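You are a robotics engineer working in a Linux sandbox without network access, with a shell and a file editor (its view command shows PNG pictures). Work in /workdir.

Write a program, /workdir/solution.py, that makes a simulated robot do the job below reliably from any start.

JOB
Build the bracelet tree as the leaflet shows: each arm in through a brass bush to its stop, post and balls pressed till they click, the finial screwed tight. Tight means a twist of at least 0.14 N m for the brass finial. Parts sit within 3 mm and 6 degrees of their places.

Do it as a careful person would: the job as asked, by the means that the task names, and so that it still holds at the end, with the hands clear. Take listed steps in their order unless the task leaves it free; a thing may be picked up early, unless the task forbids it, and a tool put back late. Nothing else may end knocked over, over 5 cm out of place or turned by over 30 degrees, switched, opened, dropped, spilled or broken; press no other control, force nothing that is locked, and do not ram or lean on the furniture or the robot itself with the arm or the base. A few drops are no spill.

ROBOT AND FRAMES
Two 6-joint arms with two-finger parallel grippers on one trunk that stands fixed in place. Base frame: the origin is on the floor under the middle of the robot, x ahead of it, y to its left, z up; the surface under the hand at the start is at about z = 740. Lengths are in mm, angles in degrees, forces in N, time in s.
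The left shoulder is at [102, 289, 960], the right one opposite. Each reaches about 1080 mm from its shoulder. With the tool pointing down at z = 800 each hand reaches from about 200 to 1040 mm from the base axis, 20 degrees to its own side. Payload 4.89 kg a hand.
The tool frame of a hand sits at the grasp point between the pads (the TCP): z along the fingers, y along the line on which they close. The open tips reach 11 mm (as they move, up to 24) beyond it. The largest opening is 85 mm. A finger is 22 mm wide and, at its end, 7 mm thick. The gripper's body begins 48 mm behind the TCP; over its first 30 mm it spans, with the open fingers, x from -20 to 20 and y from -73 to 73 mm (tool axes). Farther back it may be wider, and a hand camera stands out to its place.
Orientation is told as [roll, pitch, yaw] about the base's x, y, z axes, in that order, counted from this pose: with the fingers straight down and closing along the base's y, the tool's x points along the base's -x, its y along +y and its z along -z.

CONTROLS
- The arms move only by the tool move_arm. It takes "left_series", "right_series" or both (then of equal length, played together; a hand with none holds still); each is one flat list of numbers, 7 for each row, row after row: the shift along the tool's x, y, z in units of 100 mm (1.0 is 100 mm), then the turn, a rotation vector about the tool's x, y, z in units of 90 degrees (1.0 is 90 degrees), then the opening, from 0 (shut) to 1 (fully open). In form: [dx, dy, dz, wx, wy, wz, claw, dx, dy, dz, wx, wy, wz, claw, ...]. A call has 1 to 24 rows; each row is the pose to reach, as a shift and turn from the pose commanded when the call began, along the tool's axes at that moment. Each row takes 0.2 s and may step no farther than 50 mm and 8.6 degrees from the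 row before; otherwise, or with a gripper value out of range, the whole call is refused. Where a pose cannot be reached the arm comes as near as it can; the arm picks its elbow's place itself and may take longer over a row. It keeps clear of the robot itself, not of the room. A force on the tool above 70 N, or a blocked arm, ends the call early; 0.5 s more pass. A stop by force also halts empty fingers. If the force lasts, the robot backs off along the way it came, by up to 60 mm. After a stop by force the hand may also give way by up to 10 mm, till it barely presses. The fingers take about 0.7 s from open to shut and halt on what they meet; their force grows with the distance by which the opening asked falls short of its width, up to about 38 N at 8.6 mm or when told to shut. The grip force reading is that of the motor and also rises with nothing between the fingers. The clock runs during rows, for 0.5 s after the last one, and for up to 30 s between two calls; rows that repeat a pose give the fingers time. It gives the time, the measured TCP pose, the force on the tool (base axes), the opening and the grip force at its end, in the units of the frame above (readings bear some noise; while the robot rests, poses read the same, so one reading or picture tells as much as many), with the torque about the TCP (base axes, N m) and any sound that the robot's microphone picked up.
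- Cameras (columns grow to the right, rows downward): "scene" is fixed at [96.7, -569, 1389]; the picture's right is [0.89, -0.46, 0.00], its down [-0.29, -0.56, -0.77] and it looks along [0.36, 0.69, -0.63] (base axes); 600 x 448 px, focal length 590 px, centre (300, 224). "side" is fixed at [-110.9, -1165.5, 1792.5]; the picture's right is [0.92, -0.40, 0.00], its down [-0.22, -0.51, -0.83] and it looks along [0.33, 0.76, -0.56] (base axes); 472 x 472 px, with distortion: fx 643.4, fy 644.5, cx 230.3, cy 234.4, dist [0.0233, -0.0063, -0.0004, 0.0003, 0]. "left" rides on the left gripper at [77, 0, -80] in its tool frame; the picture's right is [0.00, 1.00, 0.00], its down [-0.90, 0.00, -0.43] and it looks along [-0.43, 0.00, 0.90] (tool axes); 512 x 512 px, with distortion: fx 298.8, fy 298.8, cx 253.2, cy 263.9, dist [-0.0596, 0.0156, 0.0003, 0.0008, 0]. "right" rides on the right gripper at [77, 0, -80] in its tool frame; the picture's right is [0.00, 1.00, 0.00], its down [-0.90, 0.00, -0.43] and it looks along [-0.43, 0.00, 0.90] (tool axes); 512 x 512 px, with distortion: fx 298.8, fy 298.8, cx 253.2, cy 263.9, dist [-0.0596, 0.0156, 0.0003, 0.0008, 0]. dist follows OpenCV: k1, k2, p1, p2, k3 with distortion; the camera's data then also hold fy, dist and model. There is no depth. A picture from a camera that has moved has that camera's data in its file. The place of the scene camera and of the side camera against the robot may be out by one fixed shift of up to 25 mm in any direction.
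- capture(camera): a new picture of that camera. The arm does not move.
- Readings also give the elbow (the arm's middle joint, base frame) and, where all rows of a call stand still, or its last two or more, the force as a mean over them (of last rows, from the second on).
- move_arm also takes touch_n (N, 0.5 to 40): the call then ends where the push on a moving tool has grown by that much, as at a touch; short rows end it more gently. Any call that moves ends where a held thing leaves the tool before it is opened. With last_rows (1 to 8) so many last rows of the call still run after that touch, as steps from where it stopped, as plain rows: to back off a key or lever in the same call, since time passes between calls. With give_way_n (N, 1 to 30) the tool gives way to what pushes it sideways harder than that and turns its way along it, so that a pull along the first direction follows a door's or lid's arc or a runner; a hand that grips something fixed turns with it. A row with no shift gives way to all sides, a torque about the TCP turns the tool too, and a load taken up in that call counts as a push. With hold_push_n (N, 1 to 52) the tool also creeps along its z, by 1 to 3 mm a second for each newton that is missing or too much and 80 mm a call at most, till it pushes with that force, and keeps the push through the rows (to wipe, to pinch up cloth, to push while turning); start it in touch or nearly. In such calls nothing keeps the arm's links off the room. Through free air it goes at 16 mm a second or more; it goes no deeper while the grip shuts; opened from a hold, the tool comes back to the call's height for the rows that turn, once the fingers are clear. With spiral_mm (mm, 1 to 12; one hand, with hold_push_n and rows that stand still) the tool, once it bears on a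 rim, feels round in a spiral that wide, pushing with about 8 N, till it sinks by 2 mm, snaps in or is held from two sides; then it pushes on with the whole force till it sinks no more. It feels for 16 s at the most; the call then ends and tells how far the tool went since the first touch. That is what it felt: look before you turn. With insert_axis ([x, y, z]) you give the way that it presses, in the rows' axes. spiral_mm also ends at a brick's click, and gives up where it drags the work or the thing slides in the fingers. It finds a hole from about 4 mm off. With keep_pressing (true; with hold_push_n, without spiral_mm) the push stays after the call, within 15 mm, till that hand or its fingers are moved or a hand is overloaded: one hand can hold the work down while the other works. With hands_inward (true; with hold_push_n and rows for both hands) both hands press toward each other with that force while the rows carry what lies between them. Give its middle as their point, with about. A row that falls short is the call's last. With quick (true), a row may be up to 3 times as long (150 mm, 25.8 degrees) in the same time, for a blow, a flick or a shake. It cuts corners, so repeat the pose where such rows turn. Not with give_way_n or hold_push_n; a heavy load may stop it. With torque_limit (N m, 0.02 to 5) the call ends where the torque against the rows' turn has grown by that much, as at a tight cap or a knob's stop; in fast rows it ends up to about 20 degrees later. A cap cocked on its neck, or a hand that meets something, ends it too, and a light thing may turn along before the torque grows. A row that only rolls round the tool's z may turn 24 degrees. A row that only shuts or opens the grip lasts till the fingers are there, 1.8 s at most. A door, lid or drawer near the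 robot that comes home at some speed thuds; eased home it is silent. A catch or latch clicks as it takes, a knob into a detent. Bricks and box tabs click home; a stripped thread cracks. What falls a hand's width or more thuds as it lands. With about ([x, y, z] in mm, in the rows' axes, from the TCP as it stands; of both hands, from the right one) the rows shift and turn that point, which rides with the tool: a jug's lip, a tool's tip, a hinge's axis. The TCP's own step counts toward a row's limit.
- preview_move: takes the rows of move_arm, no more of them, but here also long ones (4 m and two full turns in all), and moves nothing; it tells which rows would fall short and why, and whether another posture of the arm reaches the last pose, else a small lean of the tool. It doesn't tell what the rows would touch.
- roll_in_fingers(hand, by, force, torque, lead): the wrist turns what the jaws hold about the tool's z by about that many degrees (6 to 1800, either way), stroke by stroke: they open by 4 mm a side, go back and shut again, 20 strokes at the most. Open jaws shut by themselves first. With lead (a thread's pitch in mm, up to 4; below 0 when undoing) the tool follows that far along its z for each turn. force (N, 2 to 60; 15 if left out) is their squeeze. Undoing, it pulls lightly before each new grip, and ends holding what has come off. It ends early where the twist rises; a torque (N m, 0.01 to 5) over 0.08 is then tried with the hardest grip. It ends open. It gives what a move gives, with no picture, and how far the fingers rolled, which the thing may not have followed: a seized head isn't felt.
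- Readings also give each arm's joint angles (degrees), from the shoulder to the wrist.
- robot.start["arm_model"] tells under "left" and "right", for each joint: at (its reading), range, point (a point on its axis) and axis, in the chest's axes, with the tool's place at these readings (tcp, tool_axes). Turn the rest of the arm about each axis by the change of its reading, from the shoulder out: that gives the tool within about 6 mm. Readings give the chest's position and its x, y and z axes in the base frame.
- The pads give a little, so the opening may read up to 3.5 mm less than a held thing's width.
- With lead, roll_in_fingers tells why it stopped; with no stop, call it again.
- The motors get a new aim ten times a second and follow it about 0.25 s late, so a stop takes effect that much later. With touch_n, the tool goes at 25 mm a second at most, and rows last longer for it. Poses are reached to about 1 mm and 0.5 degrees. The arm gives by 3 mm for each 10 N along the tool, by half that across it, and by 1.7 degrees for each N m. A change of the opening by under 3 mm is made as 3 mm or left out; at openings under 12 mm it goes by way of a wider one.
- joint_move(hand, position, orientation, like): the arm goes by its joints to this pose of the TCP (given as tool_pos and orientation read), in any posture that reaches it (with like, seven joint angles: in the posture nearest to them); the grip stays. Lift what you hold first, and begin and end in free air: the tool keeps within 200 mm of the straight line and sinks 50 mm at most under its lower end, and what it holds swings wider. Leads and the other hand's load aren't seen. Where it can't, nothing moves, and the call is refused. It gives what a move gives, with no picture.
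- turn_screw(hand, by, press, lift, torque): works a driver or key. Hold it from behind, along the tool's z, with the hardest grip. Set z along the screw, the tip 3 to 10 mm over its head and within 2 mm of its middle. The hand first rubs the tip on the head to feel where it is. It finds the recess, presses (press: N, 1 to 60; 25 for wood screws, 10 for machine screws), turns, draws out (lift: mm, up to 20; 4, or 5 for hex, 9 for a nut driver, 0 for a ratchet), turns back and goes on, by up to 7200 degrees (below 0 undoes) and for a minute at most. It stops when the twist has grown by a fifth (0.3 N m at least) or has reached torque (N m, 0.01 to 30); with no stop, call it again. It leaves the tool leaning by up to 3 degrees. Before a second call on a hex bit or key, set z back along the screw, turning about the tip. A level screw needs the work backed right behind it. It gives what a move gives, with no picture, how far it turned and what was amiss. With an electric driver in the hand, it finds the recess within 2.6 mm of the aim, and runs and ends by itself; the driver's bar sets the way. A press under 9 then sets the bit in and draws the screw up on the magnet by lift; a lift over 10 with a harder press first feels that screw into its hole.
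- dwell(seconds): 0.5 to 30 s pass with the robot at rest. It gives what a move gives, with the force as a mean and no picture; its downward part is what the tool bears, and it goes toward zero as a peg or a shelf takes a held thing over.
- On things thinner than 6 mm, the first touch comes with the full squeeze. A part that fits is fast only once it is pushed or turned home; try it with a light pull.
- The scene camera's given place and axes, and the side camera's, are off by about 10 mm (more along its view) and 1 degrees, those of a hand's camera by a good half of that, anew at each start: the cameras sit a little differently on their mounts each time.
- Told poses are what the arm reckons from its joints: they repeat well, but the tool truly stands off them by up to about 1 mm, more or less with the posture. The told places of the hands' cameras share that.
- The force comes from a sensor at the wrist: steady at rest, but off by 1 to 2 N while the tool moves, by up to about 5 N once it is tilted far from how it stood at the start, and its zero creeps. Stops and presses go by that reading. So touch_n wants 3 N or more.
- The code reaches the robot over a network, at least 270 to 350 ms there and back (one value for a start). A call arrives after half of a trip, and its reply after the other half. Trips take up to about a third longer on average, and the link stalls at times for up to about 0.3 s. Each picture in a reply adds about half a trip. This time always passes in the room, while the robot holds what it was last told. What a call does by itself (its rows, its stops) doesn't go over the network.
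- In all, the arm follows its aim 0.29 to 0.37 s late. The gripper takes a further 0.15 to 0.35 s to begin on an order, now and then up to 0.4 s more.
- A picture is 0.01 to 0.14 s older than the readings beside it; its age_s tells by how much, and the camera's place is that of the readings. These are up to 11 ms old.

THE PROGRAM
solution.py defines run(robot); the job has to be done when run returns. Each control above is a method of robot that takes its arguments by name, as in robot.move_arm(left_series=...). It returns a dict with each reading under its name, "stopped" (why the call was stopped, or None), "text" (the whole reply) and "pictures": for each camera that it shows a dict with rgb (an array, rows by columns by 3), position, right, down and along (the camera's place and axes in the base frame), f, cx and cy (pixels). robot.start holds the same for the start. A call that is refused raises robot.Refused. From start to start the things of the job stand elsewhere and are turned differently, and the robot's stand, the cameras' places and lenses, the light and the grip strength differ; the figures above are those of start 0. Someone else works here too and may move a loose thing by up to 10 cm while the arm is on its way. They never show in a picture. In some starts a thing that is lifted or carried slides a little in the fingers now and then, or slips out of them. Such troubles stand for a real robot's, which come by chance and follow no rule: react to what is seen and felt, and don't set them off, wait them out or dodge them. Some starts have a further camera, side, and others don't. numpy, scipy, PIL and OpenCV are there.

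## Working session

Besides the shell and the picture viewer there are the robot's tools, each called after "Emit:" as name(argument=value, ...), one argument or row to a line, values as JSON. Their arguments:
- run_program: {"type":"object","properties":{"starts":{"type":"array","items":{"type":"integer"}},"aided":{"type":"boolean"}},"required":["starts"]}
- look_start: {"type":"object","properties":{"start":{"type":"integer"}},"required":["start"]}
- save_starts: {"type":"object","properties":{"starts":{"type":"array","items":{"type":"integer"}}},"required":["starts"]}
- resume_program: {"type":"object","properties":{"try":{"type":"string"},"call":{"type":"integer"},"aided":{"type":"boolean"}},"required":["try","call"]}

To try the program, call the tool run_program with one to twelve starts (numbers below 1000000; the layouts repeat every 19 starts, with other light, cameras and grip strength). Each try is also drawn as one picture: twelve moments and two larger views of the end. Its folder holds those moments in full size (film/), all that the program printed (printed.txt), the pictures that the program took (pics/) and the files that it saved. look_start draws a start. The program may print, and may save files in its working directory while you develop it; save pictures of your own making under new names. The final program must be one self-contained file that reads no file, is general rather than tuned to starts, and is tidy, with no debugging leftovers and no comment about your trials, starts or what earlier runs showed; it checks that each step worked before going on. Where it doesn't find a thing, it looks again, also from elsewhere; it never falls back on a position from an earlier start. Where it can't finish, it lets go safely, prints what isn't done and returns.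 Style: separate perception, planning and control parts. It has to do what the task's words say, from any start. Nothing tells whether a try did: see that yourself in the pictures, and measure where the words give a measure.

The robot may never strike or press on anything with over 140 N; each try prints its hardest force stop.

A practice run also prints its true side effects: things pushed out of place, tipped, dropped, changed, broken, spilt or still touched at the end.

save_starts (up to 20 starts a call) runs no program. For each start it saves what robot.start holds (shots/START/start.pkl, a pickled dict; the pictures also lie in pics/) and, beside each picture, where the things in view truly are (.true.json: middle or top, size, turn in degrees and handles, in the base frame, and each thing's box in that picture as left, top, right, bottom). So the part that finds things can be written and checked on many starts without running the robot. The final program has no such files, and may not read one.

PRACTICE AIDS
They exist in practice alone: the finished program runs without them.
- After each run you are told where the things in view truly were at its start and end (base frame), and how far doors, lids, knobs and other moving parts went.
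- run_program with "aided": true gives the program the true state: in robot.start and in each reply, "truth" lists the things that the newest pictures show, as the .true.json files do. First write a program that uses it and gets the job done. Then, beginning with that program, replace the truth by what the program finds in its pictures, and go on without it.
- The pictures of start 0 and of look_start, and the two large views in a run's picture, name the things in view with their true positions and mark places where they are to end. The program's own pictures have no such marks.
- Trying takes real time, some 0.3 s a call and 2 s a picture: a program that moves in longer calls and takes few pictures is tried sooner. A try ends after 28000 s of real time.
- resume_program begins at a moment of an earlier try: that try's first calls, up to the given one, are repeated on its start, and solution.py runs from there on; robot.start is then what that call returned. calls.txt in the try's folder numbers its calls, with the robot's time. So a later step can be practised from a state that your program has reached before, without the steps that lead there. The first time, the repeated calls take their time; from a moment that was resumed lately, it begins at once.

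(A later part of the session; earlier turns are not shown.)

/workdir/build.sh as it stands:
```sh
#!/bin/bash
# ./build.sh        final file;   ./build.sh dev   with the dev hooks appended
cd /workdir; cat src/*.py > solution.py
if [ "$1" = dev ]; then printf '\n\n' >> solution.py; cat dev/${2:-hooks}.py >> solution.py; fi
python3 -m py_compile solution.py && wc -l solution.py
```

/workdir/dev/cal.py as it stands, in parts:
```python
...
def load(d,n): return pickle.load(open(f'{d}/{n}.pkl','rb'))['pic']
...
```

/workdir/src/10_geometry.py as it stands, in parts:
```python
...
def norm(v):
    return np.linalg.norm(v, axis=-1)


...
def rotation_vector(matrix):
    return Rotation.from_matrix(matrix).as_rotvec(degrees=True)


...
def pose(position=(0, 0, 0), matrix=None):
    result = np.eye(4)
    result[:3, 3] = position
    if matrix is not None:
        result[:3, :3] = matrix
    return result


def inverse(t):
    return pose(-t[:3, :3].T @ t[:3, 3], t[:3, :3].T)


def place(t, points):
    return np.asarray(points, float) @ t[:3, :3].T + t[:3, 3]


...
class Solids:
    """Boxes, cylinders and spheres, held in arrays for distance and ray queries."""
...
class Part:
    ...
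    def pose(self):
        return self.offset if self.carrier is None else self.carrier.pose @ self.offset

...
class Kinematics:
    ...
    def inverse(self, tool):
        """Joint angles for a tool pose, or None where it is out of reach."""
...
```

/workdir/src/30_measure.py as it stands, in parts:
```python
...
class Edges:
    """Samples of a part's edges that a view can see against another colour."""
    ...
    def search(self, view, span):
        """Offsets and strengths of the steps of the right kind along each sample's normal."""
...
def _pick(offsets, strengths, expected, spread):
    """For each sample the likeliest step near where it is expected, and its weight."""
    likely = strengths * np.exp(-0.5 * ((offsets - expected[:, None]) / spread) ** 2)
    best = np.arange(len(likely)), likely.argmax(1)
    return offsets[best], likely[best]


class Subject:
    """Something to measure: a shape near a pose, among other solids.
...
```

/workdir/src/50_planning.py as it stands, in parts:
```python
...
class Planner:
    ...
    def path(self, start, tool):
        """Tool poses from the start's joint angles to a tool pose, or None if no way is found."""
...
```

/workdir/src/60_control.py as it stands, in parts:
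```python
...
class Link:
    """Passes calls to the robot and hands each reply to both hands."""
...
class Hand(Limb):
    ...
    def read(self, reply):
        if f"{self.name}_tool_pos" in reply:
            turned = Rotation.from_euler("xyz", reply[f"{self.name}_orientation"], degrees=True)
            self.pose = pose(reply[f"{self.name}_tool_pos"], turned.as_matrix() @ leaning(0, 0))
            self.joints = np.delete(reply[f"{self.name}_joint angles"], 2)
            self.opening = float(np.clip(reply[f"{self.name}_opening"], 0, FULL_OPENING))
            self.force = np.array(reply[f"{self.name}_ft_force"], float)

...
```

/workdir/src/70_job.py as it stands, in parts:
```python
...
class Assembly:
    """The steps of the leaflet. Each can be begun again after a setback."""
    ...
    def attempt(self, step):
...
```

```bash
cd /workdir; cat src/65_sight.py; cat dev/hooks.py dev/load.py dev/t4.py dev/t2.py
```

```text
# ----------------------------------------------------------------------------------------------
# Looking: moves that serve perception
# ----------------------------------------------------------------------------------------------

KIT = {FOOT: 1, POST: 1, ARM: 5, COLLAR: 1, FINIAL: 1, BALL: 5}
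UNSEEN_WALLS = (box((1010, 0, 1000), (400, 3000, 2000)) + box((0, 755, 1000), (3000, 400, 2000))
                + box((0, -755, 1000), (3000, 400, 2000)))
STANDING = [4, 4, 0.7, 0.3, 0.3, 3]


def stood_up(at, pivot):
    """A pose on the foot's top, set upright about its pivot."""
    level = upright(Z * (TABLE + FOOT_HEIGHT), azimuth_of(at[:3, 0]))
    return shifted(level, (place(at, pivot) - place(level, pivot)) * (1, 1, 0))


class Sight:
    """Keeps what the world knows up to date, by taking the hands' cameras where they see it."""

    def __init__(self, world, motion):
        self.world, self.motion = world, motion
        self.room, self.leaflet, self.random = None, Solids(), np.random.default_rng(0)

    def look_from(self, hand, tools):
        views = []
        for tool in tools:
            self.motion.travel(hand, tool)
            views.append(hand.look())
        return views

    def sweep(self, choose_poses):
        """Each hand in turn looks from some poses. Returns the views of each."""
        views = []
        for hand in self.world.limbs:
            self.motion.park(self.world.other(hand))
            views.append(self.look_from(hand, choose_poses(self.world.planner(hand), hand)))
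        return views

    def survey(self):
        """Calibrates the cameras, and finds the walls, the leaflet, the parts and the rest."""
        world = self.world
        world.parts, world.room, world.litter_height = [], UNSEEN_WALLS, 285
        for hand in world.limbs:
            hand.shift(Z * max(1120 - hand.position[2], 0))
            hand.shift(X * min(560 - hand.position[0], 0))
        far = self.sweep(survey_poses)
        for views in far:
            balance_colours(views)
        points = np.concatenate([calibrate(views) for views in far])
        self.room = Room(sum(far, []))
        foot = Finder(self.room.views, self.room.low, self.room.high, Solids()).find(FOOT, 1, Solids())
        if not foot:
            raise Setback("the foot isn't seen")
        centre = foot[0].pose[:3, 3]
        leaflet = find_leaflet(points[norm(points - centre) < 560])
        if leaflet is None:
            raise Setback("the leaflet isn't seen")
        world.room, world.litter_height = self.room.walls() + leaflet_solids(leaflet), 230
        near = self.sweep(lambda planner, hand: calibration_poses(planner, hand, leaflet))
        points = np.concatenate([calibrate(a + b) for a, b in zip(far, near)])
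        self.leaflet = leaflet_solids(find_leaflet(points[norm(points - leaflet[:3, 3]) < 320]))
        self.room = Room(sum(far + near, []))
        finder = self._finder(self.room.views, centre, 680)
        for shape, count in KIT.items():
            fits = finder.find(shape, count, world.part_solids())
            world.parts += [Part(shape, fit.pose) for fit in fits]
        self.furnish()
        for shape, count in KIT.items():
            if len(world.loose(shape)) < count:
                self.search(shape, count, [part.position for part in world.parts])
                self.furnish()

    def furnish(self):
        known = self.world.part_solids() + self.leaflet
        self.world.room = self.room.walls() + self.leaflet + self.room.clutter(known)
        self.world.litter_height = 35

    def _finder(self, views, centre, reach):
        mounted = union(part.solids for part in self.world.parts if part.carrier is not None)
        return Finder(views, np.maximum(self.room.low - 20, centre[:2] - reach),
                      np.minimum(self.room.high, centre[:2] + reach), self.leaflet + mounted)

    def search(self, shape, count, centres):
        """Looks around one place after another till it knows where so many loose parts lie."""
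        world, visited, found = self.world, [], []
        others = world.part_solids(world.loose(shape))
        for centre in centres:
            if any(norm((centre - other)[:2]) < 150 for other in visited):
                continue
            visited.append(centre)
            hand = min(world.limbs, key=lambda limb: norm(limb.kinematics.base - centre)
                       + 300 * bool(limb.load))
            self.motion.park(world.other(hand))
            hand.withdraw()
            if not hand.load:
                hand.set_opening(FULL_OPENING)
            views = self.look_from(hand, overhead_poses(world.planner(hand), centre))
            if views:
                taken = others + union(shape.solids.at(at) for at in found)
                found += [fit.pose for fit in self._finder(views, centre, 260).find(
                    shape, count - len(found), taken)]
            if len(found) == count:
                break
        else:
            raise Setback(f"{count - len(found)} of the {shape.name}s not found")
        world.parts += [Part(shape, None) for _ in range(count - len(world.loose(shape)))]
        for part, at in zip(world.loose(shape), found):
            part.pose, part.astray = at, False

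    def find_again(self, part):
        """Finds a loose part that isn't where it was, and the loose ones like it."""
        alike = self.world.loose(part.shape)
        places = level_grid(self.room.low + 130, self.room.high, 260, TABLE).reshape(-1, 3)
        places = sorted(places, key=lambda point: norm(point - part.position))[:8]
        self.search(part.shape, len(alike), [part.position, *(p.position for p in alike), *places])

    def glance(self, hand, part):
        """Measures a resting part from where the hand is. False if it isn't seen there."""
        fit = self.world.subject(part, RESTING[part.shape].doubt).best_fit([hand.look()])
        if fit.good:
            part.pose = fit.pose
        return fit.good

    def watch(self, hand, subjects, known=(), tools=None):
        """Takes the two views of the subjects that tell most."""
        hand.withdraw()
        if not hand.load:
            hand.set_opening(FULL_OPENING)
        planner = self.world.planner(hand)
        if tools is None:
            target = np.mean([(s.pose @ s.hinge)[:3, 3] for s in subjects], 0)
            tools = poses_around(planner, target)
            if len(tools) < 12:
                tools += poses_around(planner, target, (320, 400))
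        if len(tools) < 2:
            raise Setback(f"the {hand.name} hand has no place to look from")
        pair = telling_pair(hand, self.world.other(hand), tools, subjects, known, self.random)
        return self.look_from(hand, in_travel_order(planner, hand.joints, pair))

    def locate(self, part, views, pivot, focus=30.0):
        """Measures the foot or the standing post, and lines the views up on it. Returns the
        correction that takes what these views show into the world."""
        subject = self.world.subject(part, STANDING, pivot, focus)
        fit = subject.best_fit(views)
        if not fit.good:
            part.astray = True
            raise Setback(f"the {part.shape.name} isn't seen where it stood")
        for view in views:
            subject.align(view, fit.pose)
        part.pose = stood_up(fit.pose, pivot)
        return part.pose @ inverse(fit.pose)

    def relate(self, hand, target, target_pivot, pivot):
        """Measures the held part and its target in the same pictures, with both cameras."""
        world, part, watcher = self.world, hand.load, self.world.other(hand)
        doubt = [4, 4, 4, 3, 3, 3 if part.shape.period else 0]
        views = [hand.look()]
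        views += self.watch(watcher, [world.subject(target, STANDING, target_pivot, 30),
                                      world.subject(part, doubt, pivot, 30)], views)
        self.motion.park(watcher)
        correction = self.locate(target, views, target_pivot)
        subject = world.subject(part, doubt, pivot, 30)
        subject.others = subject.others.at(inverse(correction))
        fit = subject.best_fit(views)
        if not fit.good:
            raise Setback(f"the {part.shape.name} isn't seen in the {hand.name} hand")
        part.pose = correction @ fit.pose

    def measure_arm(self, arm, views, end):
        """Measures an arm in the post, most closely at that place along it."""
        subject = self.world.subject(arm, [2.5, 2.5, 6, 2, 2, 0], Z * end, 60)
        fit = subject.best_fit(views)
        if not fit.good:
            raise Setback("an arm isn't seen in its bush")
        return fit.pose
import pickle, time, sys
np.set_printoptions(precision=2,suppress=True,linewidth=200)
def pack(v): return dict(told=v.told,rgb=v.rgb,robot=v.robot._arrays(),cam=dict(v.camera.__dict__))
TRUTH={}
_call=Link.call
def call(self,control,**a):
    r=_call(self,control,**a)
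    if control=='capture':
        T=r.get('truth') or []
        T=T['things'] if isinstance(T,dict) else T
        for t in T: TRUTH[(t['name'],tuple(t['centre']))]=t
    if r.get('stopped'): print('stopped',r['stopped'])
    self.time=r.get('time',getattr(self,'time',0))
    return r
Link.call=call
def run(robot):
    t=time.time(); j=Job(robot)
    try: j.survey()
    finally: print('real',time.time()-t,'cpu',time.process_time(),'sim',j.link.time)
    pickle.dump(dict(views={h:[pack(v) for v in V] for h,V in j.all_views.items()},n={h:len(V) for h,V in j.survey_views.items()},leaflet=j.leaflet,truth=list(TRUTH.values())),open('survey.pkl','wb'))
import glob,pickle,time,sys
for _f in sorted(glob.glob('/workdir/src/*.py')): exec(compile(open(_f).read(),_f,'exec'))
np.set_printoptions(precision=2,suppress=True,linewidth=200)
from PIL import Image, ImageDraw
def overlay(view,items,others=Solids(),k=3,pad=25,crop=True):
    E=[(Edges(s,p,view,others+union(s2.solids.at(p2) for s2,p2 in items if p2 is not p))) for s,p in items]
    px=np.concatenate([e.pixels for e in E]+[np.zeros((0,2))])
    lo,hi=(np.maximum(px.min(0)-pad,0).astype(int),np.minimum(px.max(0)+pad,view.camera.size).astype(int)) if len(px) and crop else (np.array([0,0]),view.camera.size)
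    if crop: k=min(8,crop/max(hi-lo)) if crop is not True else k
    im=Image.fromarray(view.rgb[lo[1]:hi[1],lo[0]:hi[0]]).resize(tuple(((hi-lo)*k).astype(int)),Image.BICUBIC); d=ImageDraw.Draw(im)
    for e in E:
        if not len(e.points): continue
        o,w=_pick(*e.search(view,2),np.zeros(len(e.points)),1.2)
        for p,ww in zip((e.pixels+.5-lo)*k,w): d.ellipse([p[0]-1,p[1]-1,p[0]+1,p[1]+1],fill=(0,255,255) if ww>.3 else (255,0,255))
    return im.rotate(180)
def sheet(ims,out,W=1800):
    x=y=h=0;P=[]
    for i in ims:
        if x+i.width>W: x=0;y+=h;h=0
        P.append((x,y));x+=i.width;h=max(h,i.height)
    S=Image.new('RGB',(W,y+h))
    for i,p in zip(ims,P): S.paste(i,p)
    S.save(out)
def bias(shape,at,views,others=Solids()):
    B={}
    for v in views:
        e=Edges(shape,at,v,others)
        if not len(e.points): continue
        o,w=_pick(*e.search(v,4),np.zeros(len(e.points)),2.0)
        for i,oo,ww,g in zip(e.index,o,w,norm(e.gradient)):
            B.setdefault(int(i),[]).append(oo/g if ww>.3 else np.nan)
    return {i:(len(b),round(float(np.mean(np.isfinite(b))),2),round(float(np.nanmedian(b)),2),round(float(np.nanstd(b)),2)) for i,b in sorted(B.items()) if np.isfinite(b).any()}
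def unpack(d,cams):
    k=tuple(d['cam']['centre'])+tuple(d['cam']['correction'].ravel())
    if k not in cams:
        c=Camera.__new__(Camera); c.__dict__.update(d['cam']); cams[k]=c
    return View(cams[k],d['told'],Solids(*d['robot']),d['rgb'])
def load_survey(d):
    D=pickle.load(open(f'/workdir/runs/{d}/survey.pkl','rb')); cams={}
    D['views']={h:[unpack(v,cams) for v in V] for h,V in D['views'].items()}
    return D
BBOX={'foot':(0,0,-15),'post':(0,0,123),'collar':(0,0,8),'arm':(0,0,-6.5),'ball':(0,0,-1),'finial':(0,0,17)}
def truth_error(shape,at,truth):
    c=place(at,BBOX[shape.name]); T=[t for t in truth if t['name'].split()[-1]==shape.name]
    t=min(T,key=lambda t:norm(c-t['centre'])); e=c-t['centre']
    a={'foot':wrap(azimuth_of(at[:3,0])-t['yaw'],90),'collar':wrap(azimuth_of(at[:3,0])-t['yaw'],90),'post':wrap(azimuth_of(at[:3,2])-t['yaw']-90),'arm':wrap(azimuth_of(at[:3,2])-t['yaw']-90)}.get(shape.name,0)
    return e,a
exec(open('/workdir/dev/load.py').read())
ims=[]
for d in sorted(sum((glob.glob('runs/'+a) for a in sys.argv[1:]),[])):
    D=load_survey(d[5:]); t=time.time()
    V=[v for h in HANDS for v in D['views'][h][:D['n'][h]]]
    for h in HANDS: balance_colours(D['views'][h][:6])
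    room=Room(V); print(d,room.low,room.high,[D['views'][h][0].camera.cast for h in HANDS],round(time.time()-t,1))
    known=Solids(); L=leaflet_solids(D['leaflet'])
    fc=np.array([t for t in D["truth"] if "foot" in t["name"]][0]["centre"][:2]); F=Finder(V,np.maximum(room.low-20,fc-680),np.minimum(room.high,fc+680),L)
    for shape,n in ((FOOT,1),(POST,1),(ARM,5),(COLLAR,1),(FINIAL,1),(BALL,5)):
        t=time.time(); fits=F.find(shape,n,known); known+=union(shape.solids.at(f.pose) for f in fits)
        print('  ',shape.name,len(fits),round(time.time()-t,1),' | '.join(f"{e.round(1)} {a:.1f} s{f.support:.2f}" for f in fits for e,a in [truth_error(shape,f.pose,D['truth'])]), fits[0].pose[2,:3] if shape is POST else '')
    t=time.time(); C=room.clutter(known+L); print('   clutter',len(C),round(time.time()-t,1))
    g=level_grid((100,-1100),(1200,1100),4,TABLE); r,c=(C+known+L+room.walls()).first_hit(Z*1e5,unit(g.reshape(-1,3)-Z*1e5)); hgt=np.clip((1e5-r*0.99997-TABLE+20)/320,0,1).reshape(g.shape[:2])
    ims.append(Image.fromarray((255*hgt[::-1,::-1]).astype(np.uint8)).convert('RGB'))
sheet(ims,'v/a.png',1100)
exec(open('/workdir/dev/load.py').read())
st=pickle.load(open('shots/0/start.pkl','rb'))
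class Fake:
    start=st
L=Link(Fake()); W=World(L.hands)
for h in L.hands:
    q=h.kinematics.inverse(h.pose); print(q,h.joints,separation(h.kinematics.forward(h.joints)[0][0],h.pose))
    rng=np.random.default_rng(0); Q=rng.uniform(Kinematics.LOW,Kinematics.HIGH,(300,6)); T=h.kinematics.forward(Q)[0]
    e=[np.abs(h.kinematics.inverse(t)-q).max() if h.kinematics.inverse(t) is not None else 999 for t,q in zip(T,Q)]; print(np.mean(np.array(e)<1e-3))
W.room,W.litter_height=UNSEEN_WALLS,290
for h in L.hands:
    s=h.kinematics.side; h.pose=pose((380,s*380,1120),leaning(0,0)); h.joints=h.kinematics.inverse(h.pose); print(h.joints)
for h in L.hands:
    t=time.time(); P=W.planner(h); print(len(P.spheres),P.ease([h.pose]),time.time()-t); S=survey_poses(P,h); q=h.joints
    for s in S:
        p=P.path(q,s); q=h.kinematics.inverse(s); print(s[:3,3],(s@CAMERA_MOUNT)[:3,3],q,len(p),time.time()-t)
```

```bash
cd /workdir; cat src/70_job.py
```

```text
# ----------------------------------------------------------------------------------------------
# The job
# ----------------------------------------------------------------------------------------------

TRIES = 5
TIGHT = 0.2
ORIGIN = np.zeros(3)


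class Assembly:
    """The steps of the leaflet. Each can be begun again after a setback."""

    def __init__(self, robot):
        self.link = Link(robot)
        self.hands = self.link.hands
        self.world = World(self.hands)
        self.motion = Motion(self.world)
        self.sight = Sight(self.world, self.motion)
        self.foot = self.post = self.arm_hand = self.ball_hand = None
        self.arms, self.balls = {}, {}

    def steps(self):
        """Pairs of what a step achieves and the call that does it, in the leaflet's order."""
        steps = [("parts found", self.find_parts), ("post pressed into the foot", self.fit_post),
                 ("collar on the post", self.fit_collar)]
        for index in range(5):
            steps.append((f"arm {index + 1} in its bush", functools.partial(self.fit_arm, index)))
        for index in (3, 4, 0, 1, 2):
            steps.append((f"ball on arm {index + 1}", functools.partial(self.fit_ball, index)))
        return steps + [("finial screwed tight", self.fit_finial),
                        ("arms checked at their stops", self.check_arms)]

    def attempt(self, step):
        for remaining in reversed(range(TRIES)):
            try:
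                self.recover()
                return step()
            except Setback as setback:
                print(f"setback: {setback}")
                if not remaining:
                    raise

    def recover(self):
        """Frees both hands from whatever a failed try left them at."""
        for hand in self.hands:
            if hand.way_out and not hand.load:
                hand.set_opening(max(hand.opening + 14, hand.claw * FULL_OPENING) if hand.opening > 3 else 0)
            hand.withdraw()

    @property
    def tree(self):
        def stands_on_post(part):
            return isinstance(part, Part) and (part is self.post or stands_on_post(part.carrier))

        return [self.post] + [part for part in self.world.parts if stands_on_post(part.carrier)]

    def find_parts(self):
        self.sight.survey()
        loose = self.world.loose
        self.foot, self.post = loose(FOOT)[0], loose(POST)[0]
        arms_left = loose(ARM)[0].position[1] > loose(BALL)[0].position[1]
        self.arm_hand, self.ball_hand = self.hands[::1 if arms_left else -1]

    def take(self, shape, hands, seats=(), rise=0.0, target=None):
        """Has a part of that shape in one of the hands, which it returns."""
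        for hand in hands:
            if hand.load and hand.load.shape is shape:
                return hand
        for _ in range(5):
            part = min(self.world.loose(shape),
                       key=lambda p: norm(p.position - hands[0].kinematics.base) - 1e4 * p.astray)
            if part.astray:
                self.sight.find_again(part)
                continue
            hand, index = choose_grasp(self.world, hands, part, seats, rise, target)
            planned = grasps(part)[index]
            self.motion.park(self.world.other(hand))
            hand.withdraw()
            hand.set_opening(OPENING[shape])
            self.motion.travel(hand, shifted(planned, Z * HOVER))
            part.astray = not self.sight.glance(hand, part)
            grasp = min(grasps(part), key=lambda tool: separation(tool, planned)[1])
            if not part.astray and separation(grasp, planned)[0] < 12:
                self.pick(hand, part, grasp)
                return hand
        raise Setback(f"the {shape.name} isn't where it is looked for")

    def pick(self, hand, part, grasp):
        hand.way_out = [shifted(grasp, Z * HOVER)]
        hand.glide(shifted(grasp, Z * 45))
        if not hand.glide(grasp, 5, touch_n=7) and hand.position[2] > grasp[2, 3] + 3:
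            raise Setback(f"the fingers met something above the {part.shape.name}")
        hand.settle(grasp)
        hand.hold(part)
        hand.shift(Z * 16, 5)
        hand.withdraw()

    def tool_at(self, hand, seat, away=ORIGIN):
        """The tool pose that puts the held part at a seat, or that far from it."""
        return shifted(nearest_seat(seat, hand.load), away) @ inverse(hand.load.offset)

    def line_up(self, hand, target, seat, away, target_pivot, pivot):
        """Holds the part in line with a seat, given in the target's frame, and that far from it.
        Returns the tool pose that seats it."""
        self.motion.park(self.world.other(hand))
        goal = shifted(target.pose @ seat, away) @ inverse(hand.load.offset)
        for _ in range(3):
            self.motion.travel(hand, goal)
            self.sight.relate(hand, target, target_pivot, pivot)
            goal = self.tool_at(hand, target.pose @ seat, away)
            distance, angle = separation(hand.pose, goal)
            if distance < 7 and angle < 3.5:
                hand.way_out = [goal]
                return shifted(goal, -away)
        raise Setback(f"the {hand.load.shape.name} doesn't come in line")

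    def best_seat(self, hand, target, seats, rise, liking=lambda seat: 0):
        planner = self.world.close_planner(hand, OPENING[hand.load.shape], [hand.load, target])
        eases = [seat_ease(planner, hand.load.offset, target.pose @ seat, rise) for seat in seats]
        if max(eases) < 2:
            raise Setback(f"the {hand.load.shape.name}'s place is out of reach")
        return max(zip(eases, seats), key=lambda pair: min(pair[0], 25) + liking(pair[1]))[1]

    def leave(self, hand, carrier, distance=70):
        """Lets go of a seated part and draws the hand back."""
        hand.ease_off()
        hand.way_out = [backed(hand.aim, distance)]
        hand.let_go(carrier)
        hand.withdraw()

    def fit_post(self):
        foot, post = self.foot, self.post
        if foot.astray:
            self.sight.find_again(foot)
        seats = [upright(ORIGIN, angle) for angle in (0, 90, 180, 270)]
        rise = TENON_LENGTH + 24
        hand = self.take(POST, self.hands, [foot.pose @ seat for seat in seats], rise)
        side = self.arm_hand.kinematics.side
        seat = self.best_seat(hand, foot, seats, rise, lambda seat: 6 * side * (foot.pose @ seat)[1, 0])
        home = self.line_up(hand, foot, seat, Z * rise, ORIGIN, -Z * TENON_LENGTH / 2)
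        hand.settle(shifted(home, Z * (TENON_LENGTH + 4)))
        clicks = self.link.clicks
        hand.feed(-Z, 12, 2, 5)
        if hand.position[2] - home[2, 3] > TENON_LENGTH - 4:
            raise Setback("the tenon met the rim of the socket")
        hand.feed(-Z, 44, 2, 60)
        if self.link.clicks == clicks:
            raise Setback("the post didn't click")
        post.pose = nearest_seat(foot.pose, post)
        self.leave(hand, None)
        post.pose = nearest_seat(foot.pose, post)
        foot.attach(post)

    def fit_collar(self):
        post, top = self.post, POST_HEIGHT
        seats = [upright(ORIGIN, angle) for angle in (0, 90, 180, 270)]
        rise = top + STUD_LENGTH + 16
        hand = self.take(COLLAR, self.hands, [post.pose @ seat for seat in seats], rise, post)
        collar, seat = hand.load, self.best_seat(hand, post, seats, rise)
        home = self.line_up(hand, post, seat, Z * rise, Z * top, ORIGIN)
        hand.settle(shifted(home, Z * (top + 4)))
        if hand.feed(-Z, 14, 2, 4) > 4:
            raise Setback("the collar met the top of the post")
        for _ in range(6):
            if hand.glide(shifted(home, Z * 5), 5, touch_n=6):
                break
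            hand.shift(Z * 3)
        hand.feed(-Z, 9, 1.5, 2.5)
        if hand.position[2] - home[2, 3] > 2:
            raise Setback("the collar sticks on the post")
        self.leave(hand, post)
        collar.pose = nearest_seat(post.pose, collar)

    def turn_tree(self, turn):
        """Turns the tree on the table by the top of its post."""
        post = self.post
        for share in [turn / 2] * 2 if abs(turn) > 130 else [turn]:
            hand, side, lean = choose_turning_grasp(self.world, self.tree, share)
            self.motion.park(self.world.other(hand))
            hand.withdraw()
            hand.set_opening(52)
            self.motion.travel(hand, shifted(turning(post.pose, side, lean), Z * HOVER))
            self.sight.locate(post, [hand.look()], Z * POST_HEIGHT, 120)
            grasp = turning(post.pose, side, lean)
            hand.way_out = [shifted(grasp, Z * HOVER)]
            hand.glide(shifted(grasp, Z * 35))
            if not hand.glide(grasp, 5, touch_n=6):
                raise Setback("the fingers met something at the top of the post")
            hand.settle(grasp)
            hand.clamp(POST_SIDE)
            start, hold = post.pose, inverse(hand.pose) @ post.pose
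            held = inverse(start) @ hand.aim
            angles = np.linspace(0, share, 2 + int(abs(share) / 2.5))
            hand.follow([start @ upright(ORIGIN, angle) @ held for angle in [*angles, share]])
            post.pose = stood_up(hand.pose @ hold, Z * POST_HEIGHT)
            hand.way_out = [shifted(hand.pose, Z * HOVER)]
            hand.ease_off()
            hand.set_opening(52)
            hand.withdraw()

    def face(self, index, ball_hand=None):
        """Sets the tree for work at the holes of one of the post's faces."""
        holes = [hole for hole in HOLES if hole[0] is HOLES[index][0]]
        turn = choose_bearing(self.world, self.tree, holes, self.arm_hand, ball_hand)
        if abs(turn) > 4:
            self.turn_tree(turn)

    def fit_arm(self, index):
        if index not in self.arms:
            if not self.arm_hand.load:
                self.face(index)
            self.insert_arm(index)
        self.push_home(index)

    def insert_arm(self, index):
        post, (normal, height) = self.post, HOLES[index]
        hand = self.take(ARM, [self.arm_hand])
        seat = hole_seat(HOLES[index])
        way = (post.pose @ seat)[:3, 2]
        seat = inverse(post.pose) @ pose(place(post.pose, Z * height), axes(
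            way, leaning(azimuth_of(way), 0) @ hand.load.offset[:3, 0]))
        outside = PIN_TIP + POST_SIDE / 2
        home = self.line_up(hand, post, seat, -way * (outside + 18),
                            Z * height + normal * POST_SIDE / 2, Z * SHOULDER)
        way = (post.pose @ seat)[:3, 2]
        hand.way_out = [shifted(home, -way * (outside + 25))]
        hand.settle(shifted(home, -way * (outside + 3)))
        if hand.feed(way, 20, 2.5, 3) > 3:
            raise Setback("the arm met the rim of its bush")
        if not hand.glide(shifted(home, -way * (outside - ARM_DEPTH)), 3, touch_n=5):
            raise Setback("the arm sticks in its bush")
        self.arms[index] = hand.load
        hand.way_out = [shifted(hand.aim, 38 * Z - 8 * way), shifted(hand.aim, 45 * Z - 50 * way)]
        hand.let_go(post)

    def push_home(self, index):
        """Pushes an arm by its knob till its ring meets the bush."""
        hand, arm = self.arm_hand, self.arms[index]
        seat = self.post.pose @ hole_seat(HOLES[index])
        way = seat[:3, 2]
        out = max((seat[:3, 3] - arm.position) @ way, 0)
        home = pushing(place(seat, KNOB * Z) - 3 * Z, way)
        self.motion.park(self.world.other(hand))
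        hand.withdraw()
        hand.set_opening(0)
        self.motion.travel(hand, shifted(home, -way * (out + 22)))
        hand.way_out = [shifted(home, -way * 35)]
        if hand.glide(shifted(home, -way * 4), 3, touch_n=4):
            hand.feed(way, 9, 1.1, 1.8)
        if (home[:3, 3] - hand.position) @ way > 4:
            arm.pose = shifted(nearest_seat(seat, arm), hand.position - home[:3, 3])
            raise Setback("an arm doesn't go to its stop")
        arm.pose = nearest_seat(seat, arm)
        hand.withdraw()

    def fit_ball(self, index):
        holder, presser, arm = self.arm_hand, self.ball_hand, self.arms[index]
        if not presser.load:
            self.face(index, presser)
        ball = self.take(BALL, [presser]).load
        self.hold_knob(index)
        seat = arm.pose
        way = -seat[:3, 2]
        before = shifted(pressing(seat), -way * 40)
        self.motion.travel(presser, before)
        subject = self.world.subject(arm, [2.5, 2.5, 3, 2, 2, 0], Z * PIN_TIP, 40)
        tools = poses_beside(self.world.planner(presser), before)
        views = self.sight.watch(presser, [subject], tools=tools)
        fit = subject.best_fit(views)
        if not fit.good:
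            raise Setback("the arm's pin isn't seen")
        arm.pose = fit.pose
        self.motion.travel(presser, shifted(pressing(arm.pose), -way * 32))
        fit = self.world.subject(ball, [3, 3, 3, 0, 0, 0]).best_fit([presser.look()])
        if not fit.good:
            raise Setback("the ball isn't seen in the hand")
        ball.pose = fit.pose
        place_on_pin = arm.pose @ pose(Z * PIN_TIP, rotation(180 * Y))
        way = place_on_pin[:3, 2]
        home = self.tool_at(presser, place_on_pin)
        presser.way_out = [shifted(home, -way * 45)]
        presser.settle(shifted(home, -way * 13))
        presser.feed(way, 9, 1.5, 2.5)
        if (home[:3, 3] - presser.position) @ way > 6:
            raise Setback("the ball met the pin off its hole")
        if not press_together(holder, presser, way, 22):
            raise Setback("the ball didn't click")
        self.balls[index] = ball
        presser.let_go(arm)
        ball.pose = nearest_seat(arm.pose @ pose(Z * PIN_TIP, rotation(180 * Y)), ball)
        presser.withdraw()
        holder.feed(-way, 8, 1.0, 2)
        holder.ease_off()
        arm.attach(self.post)
        arm.pose = nearest_seat(self.post.pose @ hole_seat(HOLES[index]), arm)
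        holder.set_opening(44)
        holder.withdraw()

    def hold_knob(self, index):
        """Grips an arm by its knob and holds it level, a little short of its stop."""
        hand, post, arm = self.arm_hand, self.post, self.arms[index]
        hole = HOLES[index]
        hand.withdraw()
        hand.set_opening(44)
        way = (post.pose @ hole_seat(hole))[:3, 2]
        self.motion.travel(hand, backed(clamping(place(arm.pose, KNOB * Z), way), 60))
        views = [hand.look()]
        correction = self.sight.locate(post, views, Z * hole[1], 120)
        arm.pose = correction @ self.sight.measure_arm(arm, views, KNOB)
        seat = post.pose @ hole_seat(hole)
        way, knob, level = seat[:3, 2], place(arm.pose, KNOB * Z), place(seat, (KNOB - 3) * Z)
        grasp = clamping(knob, way)
        hand.way_out = [backed(grasp, 60)]
        if not hand.glide(grasp, 5, touch_n=6):
            raise Setback("the fingers met something at the knob")
        hand.clamp(2 * KNOB_RADIUS)
        hand.settle(clamping(level, way))
        arm.pose = shifted(nearest_seat(seat, arm), -3 * way)

    def fit_finial(self):
        post, top = self.post, Z * POST_HEIGHT
        seats = [pose(top, rotation(Z * angle)) for angle in range(0, 360, 20)]
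        rise = STUD_LENGTH + 16
        hand = self.take(FINIAL, self.hands, [post.pose @ seat for seat in seats], rise, post)
        finial = hand.load

        def roll(seat):
            joints = hand.kinematics.inverse(post.pose @ seat @ inverse(finial.offset))
            return 180 if joints is None else abs(joints[5])

        seat = self.best_seat(hand, post, seats, rise, lambda seat: -roll(seat) / 10)
        home = self.line_up(hand, post, seat, Z * rise, top, ORIGIN)
        hand.settle(shifted(home, Z * (STUD_LENGTH + 2)))
        if hand.feed(-Z, 8, 1, 3) < 3:
            raise Setback("the finial didn't meet the stud")
        hand.load = None
        finial.attach(post)
        for _ in range(4):
            reply = self.link.call("roll_in_fingers", hand=hand.name, by=1080, force=20, torque=TIGHT,
                                   lead=THREAD_LEAD)
            hand.aim, hand.claw = hand.pose, hand.opening / FULL_OPENING
            if reply["stopped"]:
                break
        finial.pose = post.pose @ seat
        hand.way_out = [shifted(hand.pose, Z * 60)]
        hand.withdraw()

    def check_arms(self):
        for hand in self.hands:
            self.motion.park(hand)


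def run(robot):
    assembly = Assembly(robot)
    steps = assembly.steps()
    try:
        while steps:
            assembly.attempt(steps[0][1])
            steps.pop(0)
    except Setback:
        print("not done:", "; ".join(name for name, _ in steps))
```

```bash
cd /workdir; cat > dev/hooks.py <<'EOF'
import pickle, time, sys, os, traceback
from PIL import Image, ImageDraw
np.set_printoptions(precision=2,suppress=True,linewidth=200)
G=globals(); ST=dict(n=0,t=0,truth=[],fit=0)
LOG=open('log.txt','w')
def log(*a): print(f"[{ST['n']} {ST['t']:.0f}s]",*a,file=LOG,flush=True)
class Pk(pickle.Pickler):
    def persistent_id(s,o):
        if isinstance(o,Shape): return ('g',o.name.upper())
        if isinstance(o,type) and G.get(o.__name__) is o and o.__module__==Solids.__module__: return ('g',o.__name__)
        if o is ST.get('robot'): return ('robot',)
class Upk(pickle.Unpickler):
    def persistent_load(s,p): return ST.get('robot') if p[0]=='robot' else G[p[1]]
def save(o,f):
    with open(f,'wb') as h: Pk(h).dump(o)
def restore(f): return Upk(open(f,'rb')).load()
_call=Link.call
def call(self,control,**a):
    r=_call(self,control,**a); ST['n']+=1; ST['t']=r.get('time',ST['t'])
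    if control=='capture':
        T=r.get('truth') or []
        ST['truth']=T['things'] if isinstance(T,dict) else T
    else:
        who=[h for h in self.hands if h.name+'_series' in a or a.get('hand')==h.name]
        log('   ',control if control!='move_arm' else 'mv',{k:(len(v)//7 if 'series' in k else v) for k,v in a.items()},*[f"{h.position} F{h.force} o{h.opening:.1f}" for h in who],r.get('stopped') or '',r.get('heard') or '',r['text'][-300:] if control=='roll_in_fingers' and 0 else '')
    return r
Link.call=call
BBOX={'foot':(0,0,-15),'post':(0,0,123),'collar':(0,0,8),'arm':(0,0,-6.5),'ball':(0,0,-1),'finial':(0,0,17)}
def terr(shape,at):
    c=place(at,BBOX[shape.name]); T=[t for t in ST['truth'] if t['name'].split()[-1]==shape.name or t['name'].split()[0]==shape.name]
    if not T: return ''
    t=min(T,key=lambda t:norm(c-t['centre'])); return f"err {c-t['centre']} yaw {t.get('yaw')} tilt {t.get('tilt')}"
def overlay(view,s,p,others,size=420):
    e=Edges(s,p,view,others); px=e.pixels
    lo,hi=(np.maximum(px.min(0)-25,0).astype(int),np.minimum(px.max(0)+25,view.camera.size).astype(int)) if len(px) else (np.array([0,0]),view.camera.size)
    k=min(6,size/max(hi-lo))
    im=Image.fromarray(view.rgb[lo[1]:hi[1],lo[0]:hi[0]]).resize(tuple(((hi-lo)*k).astype(int)),Image.BICUBIC); d=ImageDraw.Draw(im)
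    if len(px):
        o,w=_pick(*e.search(view,2),np.zeros(len(px)),1.2)
        for q,ww in zip((px+.5-lo)*k,w): d.ellipse([q[0]-1,q[1]-1,q[0]+1,q[1]+1],fill=(0,255,255) if ww>.3 else (255,0,255))
    return im.rotate(180)
_best=Subject.best_fit
def best_fit(self,views):
    f=_best(self,views); ST['fit']+=1; d=inverse(self.pose@self.hinge)@f.pose@self.hinge
    name=f"fit_{ST['n']:04d}_{ST['fit']:03d}_{self.shape.name}"
    log('FIT',name,f"s{f.support:.2f} n{f.count} moved {(f.pose@self.hinge)[:3,3]-(self.pose@self.hinge)[:3,3]} turn {rotation_vector(d[:3,:3])}",terr(self.shape,f.pose))
    save((self,views,f),name+'.pkl')
    return f
Subject.best_fit=best_fit
_attempt=Assembly.attempt
def run(robot):
    ST['robot']=robot; t0=time.time(); done=0
    if os.path.exists('/workdir/resume.txt'):
        assembly,done,n=restore(open('/workdir/resume.txt').read().strip()); ST['n']=n
        for h in assembly.hands: h.read(robot.start)
    else: assembly=Assembly(robot)
    stop=int(open('/workdir/stop.txt').read()) if os.path.exists('/workdir/stop.txt') else 99
    _p=print
    def pr(*a): log(*a); _p(f"[{ST['n']}]",*a)
    G['print']=pr
    steps=assembly.steps()
    try:
        for k in range(done,min(len(steps),stop)):
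            log('STEP',k,steps[k][0]); save((assembly,k,ST['n']),f"ck_{k:02d}_{ST['n']}.pkl")
            assembly.attempt(steps[k][1])
        save((assembly,k+1,ST['n']),f"ck_{k+1:02d}_{ST['n']}.pkl")
    except Setback as e:
        pr('FAILED at',k,steps[k][0]); log(traceback.format_exc()); save((assembly,k,ST['n']),f"fail_{k:02d}_{ST['n']}.pkl")
    except Exception:
        pr(traceback.format_exc()); save((assembly,k,ST['n']),f"fail_{k:02d}_{ST['n']}.pkl")
    _p('calls',ST['n'],'sim',ST['t'],'real',round(time.time()-t0),'cpu',round(time.process_time()))
EOF
rm -f resume.txt; echo 3 > stop.txt; ./build.sh dev; head -c 600 runs/010_start4/calls.txt; cat truth.py | head -30
```

```text
2148 solution.py
1 2.0 s move_arm
2 4.0 s move_arm
3 6.1 s move_arm
4 7.4 s move_arm
5 10.2 s move_arm
6 12.7 s move_arm
7 16.0 s move_arm
8 16.4 s capture
9 18.9 s move_arm
10 19.2 s capture
11 22.4 s move_arm
12 22.7 s capture
13 26.0 s move_arm
14 26.3 s capture
15 29.3 s move_arm
16 29.6 s capture
17 32.1 s move_arm
18 32.5 s capture
19 35.2 s move_arm
20 39.0 s move_arm
21 39.3 s capture
22 41.8 s move_arm
23 42.2 s capture
24 45.2 s move_arm
25 45.6 s capture
26 48.9 s move_arm
27 49.2 s capture
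28 52.1 s move_arm
29 52.5 s capture
30 55.0 s move_arm
31 55.3 s capture
32 58.0 s move_arm
33 62.2 s move_arimport json,glob,sys
def truth(s):
    T={}
    for f in glob.glob(f'shots/{s}/pics/*.true.json'):
        for t in json.load(open(f))['things']:
            T[(t['name'],tuple(t['centre']))]=t
    return sorted(T.values(),key=lambda t:t['name'])
if __name__=='__main__':
  for s in range(19):
    print('--',s)
    seen={}
    for t in truth(s):
        seen.setdefault(t['name'],[]).append(t)
    for n,l in seen.items():
        t=l[0]
        print('  ',n,len(l),[int(x) for x in t['centre']],[int(x) for x in t['size']],t['yaw'],t['tilt'],t['foot_top_z'], {k:v for k,v in t.items() if k not in('name','centre','size','yaw','tilt','foot_top_z','box')} or '')
```

Emit:
run_program(
  starts=[0,4],
  aided=true,
)

```text
start 0: the program crashed; ended at 0 s after 0 calls; force stops 0; side effects: none; picture: runs/011_start0/film.png
truly, at the start (base frame, mm): weighted tree foot middle [568.0, 107.0, 755.0], turned 10.0 degrees; square collar middle [387.0, 165.0, 748.0], turned -68.0 degrees; cross arm middle [381.0, 460.0, 765.0], turned -94.0 degrees; cross arm middle [378.0, 418.0, 765.0], turned -94.0 degrees; cross arm middle [375.0, 377.0, 765.0], turned -94.0 degrees; cross arm middle [372.0, 336.0, 765.0], turned -94.0 degrees; cross arm middle [369.0, 293.0, 765.0], turned -94.0 degrees; tree post middle [355.0, -37.0, 755.0], turned -93.0 degrees; end ball middle [259.0, -121.0, 758.0], turned -99.0 degrees; end ball middle [249.0, -180.0, 758.0], turned -99.0 degrees; end ball middle [323.0, -131.0, 758.0], turned -99.0 degrees; end ball middle [313.0, -191.0, 758.0], turned -99.0 degrees; end ball middle [387.0, -142.0, 758.0], turned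 -99.0 degrees; brass finial middle [377.0, -201.0, 765.0], turned -99.0 degrees; arm rest board middle [381.0, 377.0, 752.0], turned -94.0 degrees; leaflet middle [767.0, 174.0, 873.0], turned -90.0 degrees
truly, at the end (base frame, mm): weighted tree foot middle [568.0, 107.0, 755.0], turned 10.0 degrees; square collar middle [387.0, 165.0, 748.0], turned -68.0 degrees; cross arm middle [381.0, 460.0, 765.0], turned -94.0 degrees; cross arm middle [378.0, 418.0, 765.0], turned -94.0 degrees; cross arm middle [375.0, 377.0, 765.0], turned -94.0 degrees; cross arm middle [372.0, 336.0, 765.0], turned -94.0 degrees; cross arm middle [369.0, 293.0, 765.0], turned -94.0 degrees; tree post middle [355.0, -37.0, 755.0], turned -93.0 degrees; end ball middle [259.0, -121.0, 758.0], turned -99.0 degrees; end ball middle [249.0, -180.0, 758.0], turned -99.0 degrees; end ball middle [323.0, -131.0, 758.0], turned -99.0 degrees; end ball middle [313.0, -191.0, 758.0], turned -99.0 degrees; end ball middle [387.0, -142.0, 758.0], turned -99.0 degrees; brass finial middle [377.0, -201.0, 765.0], turned -99.0 degrees; arm rest board middle [381.0, 377.0, 752.0], turned -94.0 degrees; leaflet middle [767.0, 174.0, 873.0], turned -90.0 degrees
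Traceback (most recent call last):
  File "solution.py", line 2141, in run
    log('STEP',k,steps[k][0]); save((assembly,k,ST['n']),f"ck_{k:02d}_{ST['n']}.pkl")
    ~~~^^^^^^^^^^^^^^^^^^^^^^
  File "solution.py", line 2083, in log
    def log(*a): print(f"[{ST['n']} {ST['t']:.0f}s]",*a,file=LOG,flush=True)
                 ~~~~~^^^^^^^^^^^^^^^^^^^^^^^^^^^^^^^^^^^^^^^^^^^^^^^^^^^^^^
TypeError: run.<locals>.pr() got an unexpected keyword argument 'file'

During handling of the above exception, another exception occurred:

Traceback (most recent call last):
  File "solution.py", line 2147, in run
    pr(traceback.format_exc()); save((assembly,k,ST['n']),f"fail_{k:02d}_{ST['n']}.pkl")
    ~~^^^^^^^^^^^^^^^^^^^^^^^^
  File "solution.py", line 2136, in pr
    def pr(*a): log(*a); _p(f"[{ST['n']}]",*a)
                ~~~^^^^
  File "solution.py", line 2083, in log
    def log(*a): print(f"[{ST['n']} {ST['t']:.0f}s]",*a,file=LOG,flush=True)
                 ~~~~~^^^^^^^^^^^^^^^^^^^^^^^^^^^^^^^^^^^^^^^^^^^^^^^^^^^^^^
TypeError: run.<locals>.pr() got an unexpected keyword argument 'file'

start 4: the program crashed; ended at 0 s after 0 calls; force stops 0; side effects: none; picture: runs/011_start4/film.png
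truly, at the start (base frame, mm): weighted tree foot middle [541.0, -3.0, 755.0], turned -60.0 degrees; square collar middle [295.0, 95.0, 748.0], turned -96.0 degrees; cross arm middle [477.0, 316.0, 765.0], turned -64.0 degrees; cross arm middle [495.0, 278.0, 765.0], turned -64.0 degrees; cross arm middle [513.0, 240.0, 765.0], turned -64.0 degrees; cross arm middle [531.0, 203.0, 765.0], turned -64.0 degrees; cross arm middle [550.0, 165.0, 765.0], turned -64.0 degrees; tree post middle [457.0, -198.0, 755.0], turned -97.0 degrees; end ball middle [441.0, -360.0, 758.0], turned -64.0 degrees; end ball middle [467.0, -414.0, 758.0], turned -64.0 degrees; end ball middle [499.0, -331.0, 758.0], turned -64.0 degrees; end ball middle [525.0, -385.0, 758.0], turned -64.0 degrees; end ball middle [557.0, -302.0, 758.0], turned -64.0 degrees; brass finial middle [584.0, -356.0, 765.0], turned -64.0 degrees; knob board middle [512.0, -358.0, 747.0], turned -64.0 degrees; leaflet middle [789.0, 91.0, 873.0], turned -81.0 degrees
truly, at the end (base frame, mm): weighted tree foot middle [541.0, -3.0, 755.0], turned -60.0 degrees; square collar middle [295.0, 95.0, 748.0], turned -96.0 degrees; cross arm middle [477.0, 316.0, 765.0], turned -64.0 degrees; cross arm middle [495.0, 278.0, 765.0], turned -64.0 degrees; cross arm middle [513.0, 240.0, 765.0], turned -64.0 degrees; cross arm middle [531.0, 203.0, 765.0], turned -64.0 degrees; cross arm middle [550.0, 165.0, 765.0], turned -64.0 degrees; tree post middle [457.0, -198.0, 755.0], turned -97.0 degrees; end ball middle [441.0, -360.0, 758.0], turned -64.0 degrees; end ball middle [467.0, -414.0, 758.0], turned -64.0 degrees; end ball middle [499.0, -331.0, 758.0], turned -64.0 degrees; end ball middle [525.0, -385.0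, 758.0], turned -64.0 degrees; end ball middle [557.0, -302.0, 758.0], turned -64.0 degrees; brass finial middle [584.0, -356.0, 765.0], turned -64.0 degrees; knob board middle [512.0, -358.0, 747.0], turned -64.0 degrees; leaflet middle [789.0, 91.0, 873.0], turned -81.0 degrees
Traceback (most recent call last):
  File "solution.py", line 2141, in run
    log('STEP',k,steps[k][0]); save((assembly,k,ST['n']),f"ck_{k:02d}_{ST['n']}.pkl")
    ~~~^^^^^^^^^^^^^^^^^^^^^^
  File "solution.py", line 2083, in log
    def log(*a): print(f"[{ST['n']} {ST['t']:.0f}s]",*a,file=LOG,flush=True)
                 ~~~~~^^^^^^^^^^^^^^^^^^^^^^^^^^^^^^^^^^^^^^^^^^^^^^^^^^^^^^
TypeError: run.<locals>.pr() got an unexpected keyword argument 'file'

During handling of the above exception, another exception occurred:

Traceback (most recent call last):
  File "solution.py", line 2147, in run
    pr(traceback.format_exc()); save((assembly,k,ST['n']),f"fail_{k:02d}_{ST['n']}.pkl")
    ~~^^^^^^^^^^^^^^^^^^^^^^^^
  File "solution.py", line 2136, in pr
    def pr(*a): log(*a); _p(f"[{ST['n']}]",*a)
                ~~~^^^^
  File "solution.py", line 2083, in log
    def log(*a): print(f"[{ST['n']} {ST['t']:.0f}s]",*a,file=LOG,flush=True)
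                 ~~~~~^^^^^^^^^^^^^^^^^^^^^^^^^^^^^^^^^^^^^^^^^^^^^^^^^^^^^^
TypeError: run.<locals>.pr() got an unexpected keyword argument 'file'
```

```bash
cd /workdir; python3 - <<'EOF'
s=open('dev/hooks.py').read()
s=s.replace("def log(*a): print(f","_p=print\ndef log(*a): _p(f").replace("    _p=print\n    def pr","    def pr")
open('dev/hooks.py','w').write(s)
EOF
./build.sh dev
```

```text
2148 solution.py
```

Emit:
run_program(
  starts=[0,4],
  aided=true,
)

```text
start 0: the program ran to its end; ended at 32 s after 21 calls; force stops 0; side effects: none; picture: runs/012_start0/film.png
truly, at the start (base frame, mm): weighted tree foot middle [568.0, 107.0, 755.0], turned 10.0 degrees; square collar middle [387.0, 165.0, 748.0], turned -68.0 degrees; cross arm middle [381.0, 460.0, 765.0], turned -94.0 degrees; cross arm middle [378.0, 418.0, 765.0], turned -94.0 degrees; cross arm middle [375.0, 377.0, 765.0], turned -94.0 degrees; cross arm middle [372.0, 336.0, 765.0], turned -94.0 degrees; cross arm middle [369.0, 293.0, 765.0], turned -94.0 degrees; tree post middle [355.0, -37.0, 755.0], turned -93.0 degrees; end ball middle [259.0, -121.0, 758.0], turned -99.0 degrees; end ball middle [249.0, -180.0, 758.0], turned -99.0 degrees; end ball middle [323.0, -131.0, 758.0], turned -99.0 degrees; end ball middle [313.0, -191.0, 758.0], turned -99.0 degrees; end ball middle [387.0, -142.0, 758.0], turned -99.0 degrees; brass finial middle [377.0, -201.0, 765.0], turned -99.0 degrees; arm rest board middle [381.0, 377.0, 752.0], turned -94.0 degrees; leaflet middle [767.0, 174.0, 873.0], turned -90.0 degrees
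truly, at the end (base frame, mm): weighted tree foot middle [568.0, 107.0, 755.0], turned 10.0 degrees; square collar middle [387.0, 165.0, 748.0], turned -68.0 degrees; cross arm middle [381.0, 460.0, 765.0], turned -94.0 degrees; cross arm middle [378.0, 418.0, 765.0], turned -94.0 degrees; cross arm middle [375.0, 377.0, 765.0], turned -94.0 degrees; cross arm middle [372.0, 336.0, 765.0], turned -94.0 degrees; cross arm middle [369.0, 293.0, 765.0], turned -94.0 degrees; tree post middle [355.0, -37.0, 755.0], turned -93.0 degrees; end ball middle [259.0, -121.0, 758.0], turned -99.0 degrees; end ball middle [249.0, -180.0, 758.0], turned -99.0 degrees; end ball middle [323.0, -131.0, 758.0], turned -99.0 degrees; end ball middle [313.0, -191.0, 758.0], turned -99.0 degrees; end ball middle [387.0, -142.0, 758.0], turned -99.0 degrees; brass finial middle [377.0, -201.0, 765.0], turned -99.0 degrees; arm rest board middle [381.0, 377.0, 752.0], turned -94.0 degrees; blue plug middle [444.0, -382.0, 747.0], turned -90.0 degrees
[5] setback: no free way for the left hand
[9] setback: no free way for the left hand
[13] setback: no free way for the left hand
[17] setback: no free way for the left hand
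[21] setback: no free way for the left hand
[21] FAILED at 0 parts found
calls 21 sim 32.1 real 24 cpu 1

start 4: the program ran to its end; ended at 356 s after 161 calls; force stops 0; side effects: none; picture: runs/012_start4/film.png
truly, at the start (base frame, mm): weighted tree foot middle [541.0, -3.0, 755.0], turned -60.0 degrees; square collar middle [295.0, 95.0, 748.0], turned -96.0 degrees; cross arm middle [477.0, 316.0, 765.0], turned -64.0 degrees; cross arm middle [495.0, 278.0, 765.0], turned -64.0 degrees; cross arm middle [513.0, 240.0, 765.0], turned -64.0 degrees; cross arm middle [531.0, 203.0, 765.0], turned -64.0 degrees; cross arm middle [550.0, 165.0, 765.0], turned -64.0 degrees; tree post middle [457.0, -198.0, 755.0], turned -97.0 degrees; end ball middle [441.0, -360.0, 758.0], turned -64.0 degrees; end ball middle [467.0, -414.0, 758.0], turned -64.0 degrees; end ball middle [499.0, -331.0, 758.0], turned -64.0 degrees; end ball middle [525.0, -385.0, 758.0], turned -64.0 degrees; end ball middle [557.0, -302.0, 758.0], turned -64.0 degrees; brass finial middle [584.0, -356.0, 765.0], turned -64.0 degrees; knob board middle [512.0, -358.0, 747.0], turned -64.0 degrees; leaflet middle [789.0, 91.0, 873.0], turned -81.0 degrees
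truly, at the end (base frame, mm): weighted tree foot middle [541.0, -3.0, 755.0], turned -60.0 degrees; square collar middle [541.0, -3.0, 778.0], turned -60.0 degrees; cross arm middle [477.0, 316.0, 765.0], turned -64.0 degrees; cross arm middle [495.0, 278.0, 765.0], turned -64.0 degrees; cross arm middle [513.0, 240.0, 765.0], turned -64.0 degrees; cross arm middle [531.0, 203.0, 765.0], turned -64.0 degrees; cross arm middle [550.0, 165.0, 765.0], turned -64.0 degrees; tree post middle [541.0, -3.0, 893.0], turned -150.0 degrees; end ball middle [441.0, -360.0, 758.0], turned -64.0 degrees; end ball middle [467.0, -414.0, 758.0], turned -64.0 degrees; end ball middle [499.0, -331.0, 758.0], turned -64.0 degrees; end ball middle [525.0, -385.0, 758.0], turned -64.0 degrees; end ball middle [557.0, -302.0, 758.0], turned -64.0 degrees; brass finial middle [584.0, -356.0, 765.0], turned -64.0 degrees; leaflet middle [789.0, 91.0, 873.0], turned -81.0 degrees; arm rest board middle [519.0, 244.0, 752.0], turned -64.0 degrees
calls 161 sim 355.8 real 378 cpu 28
```

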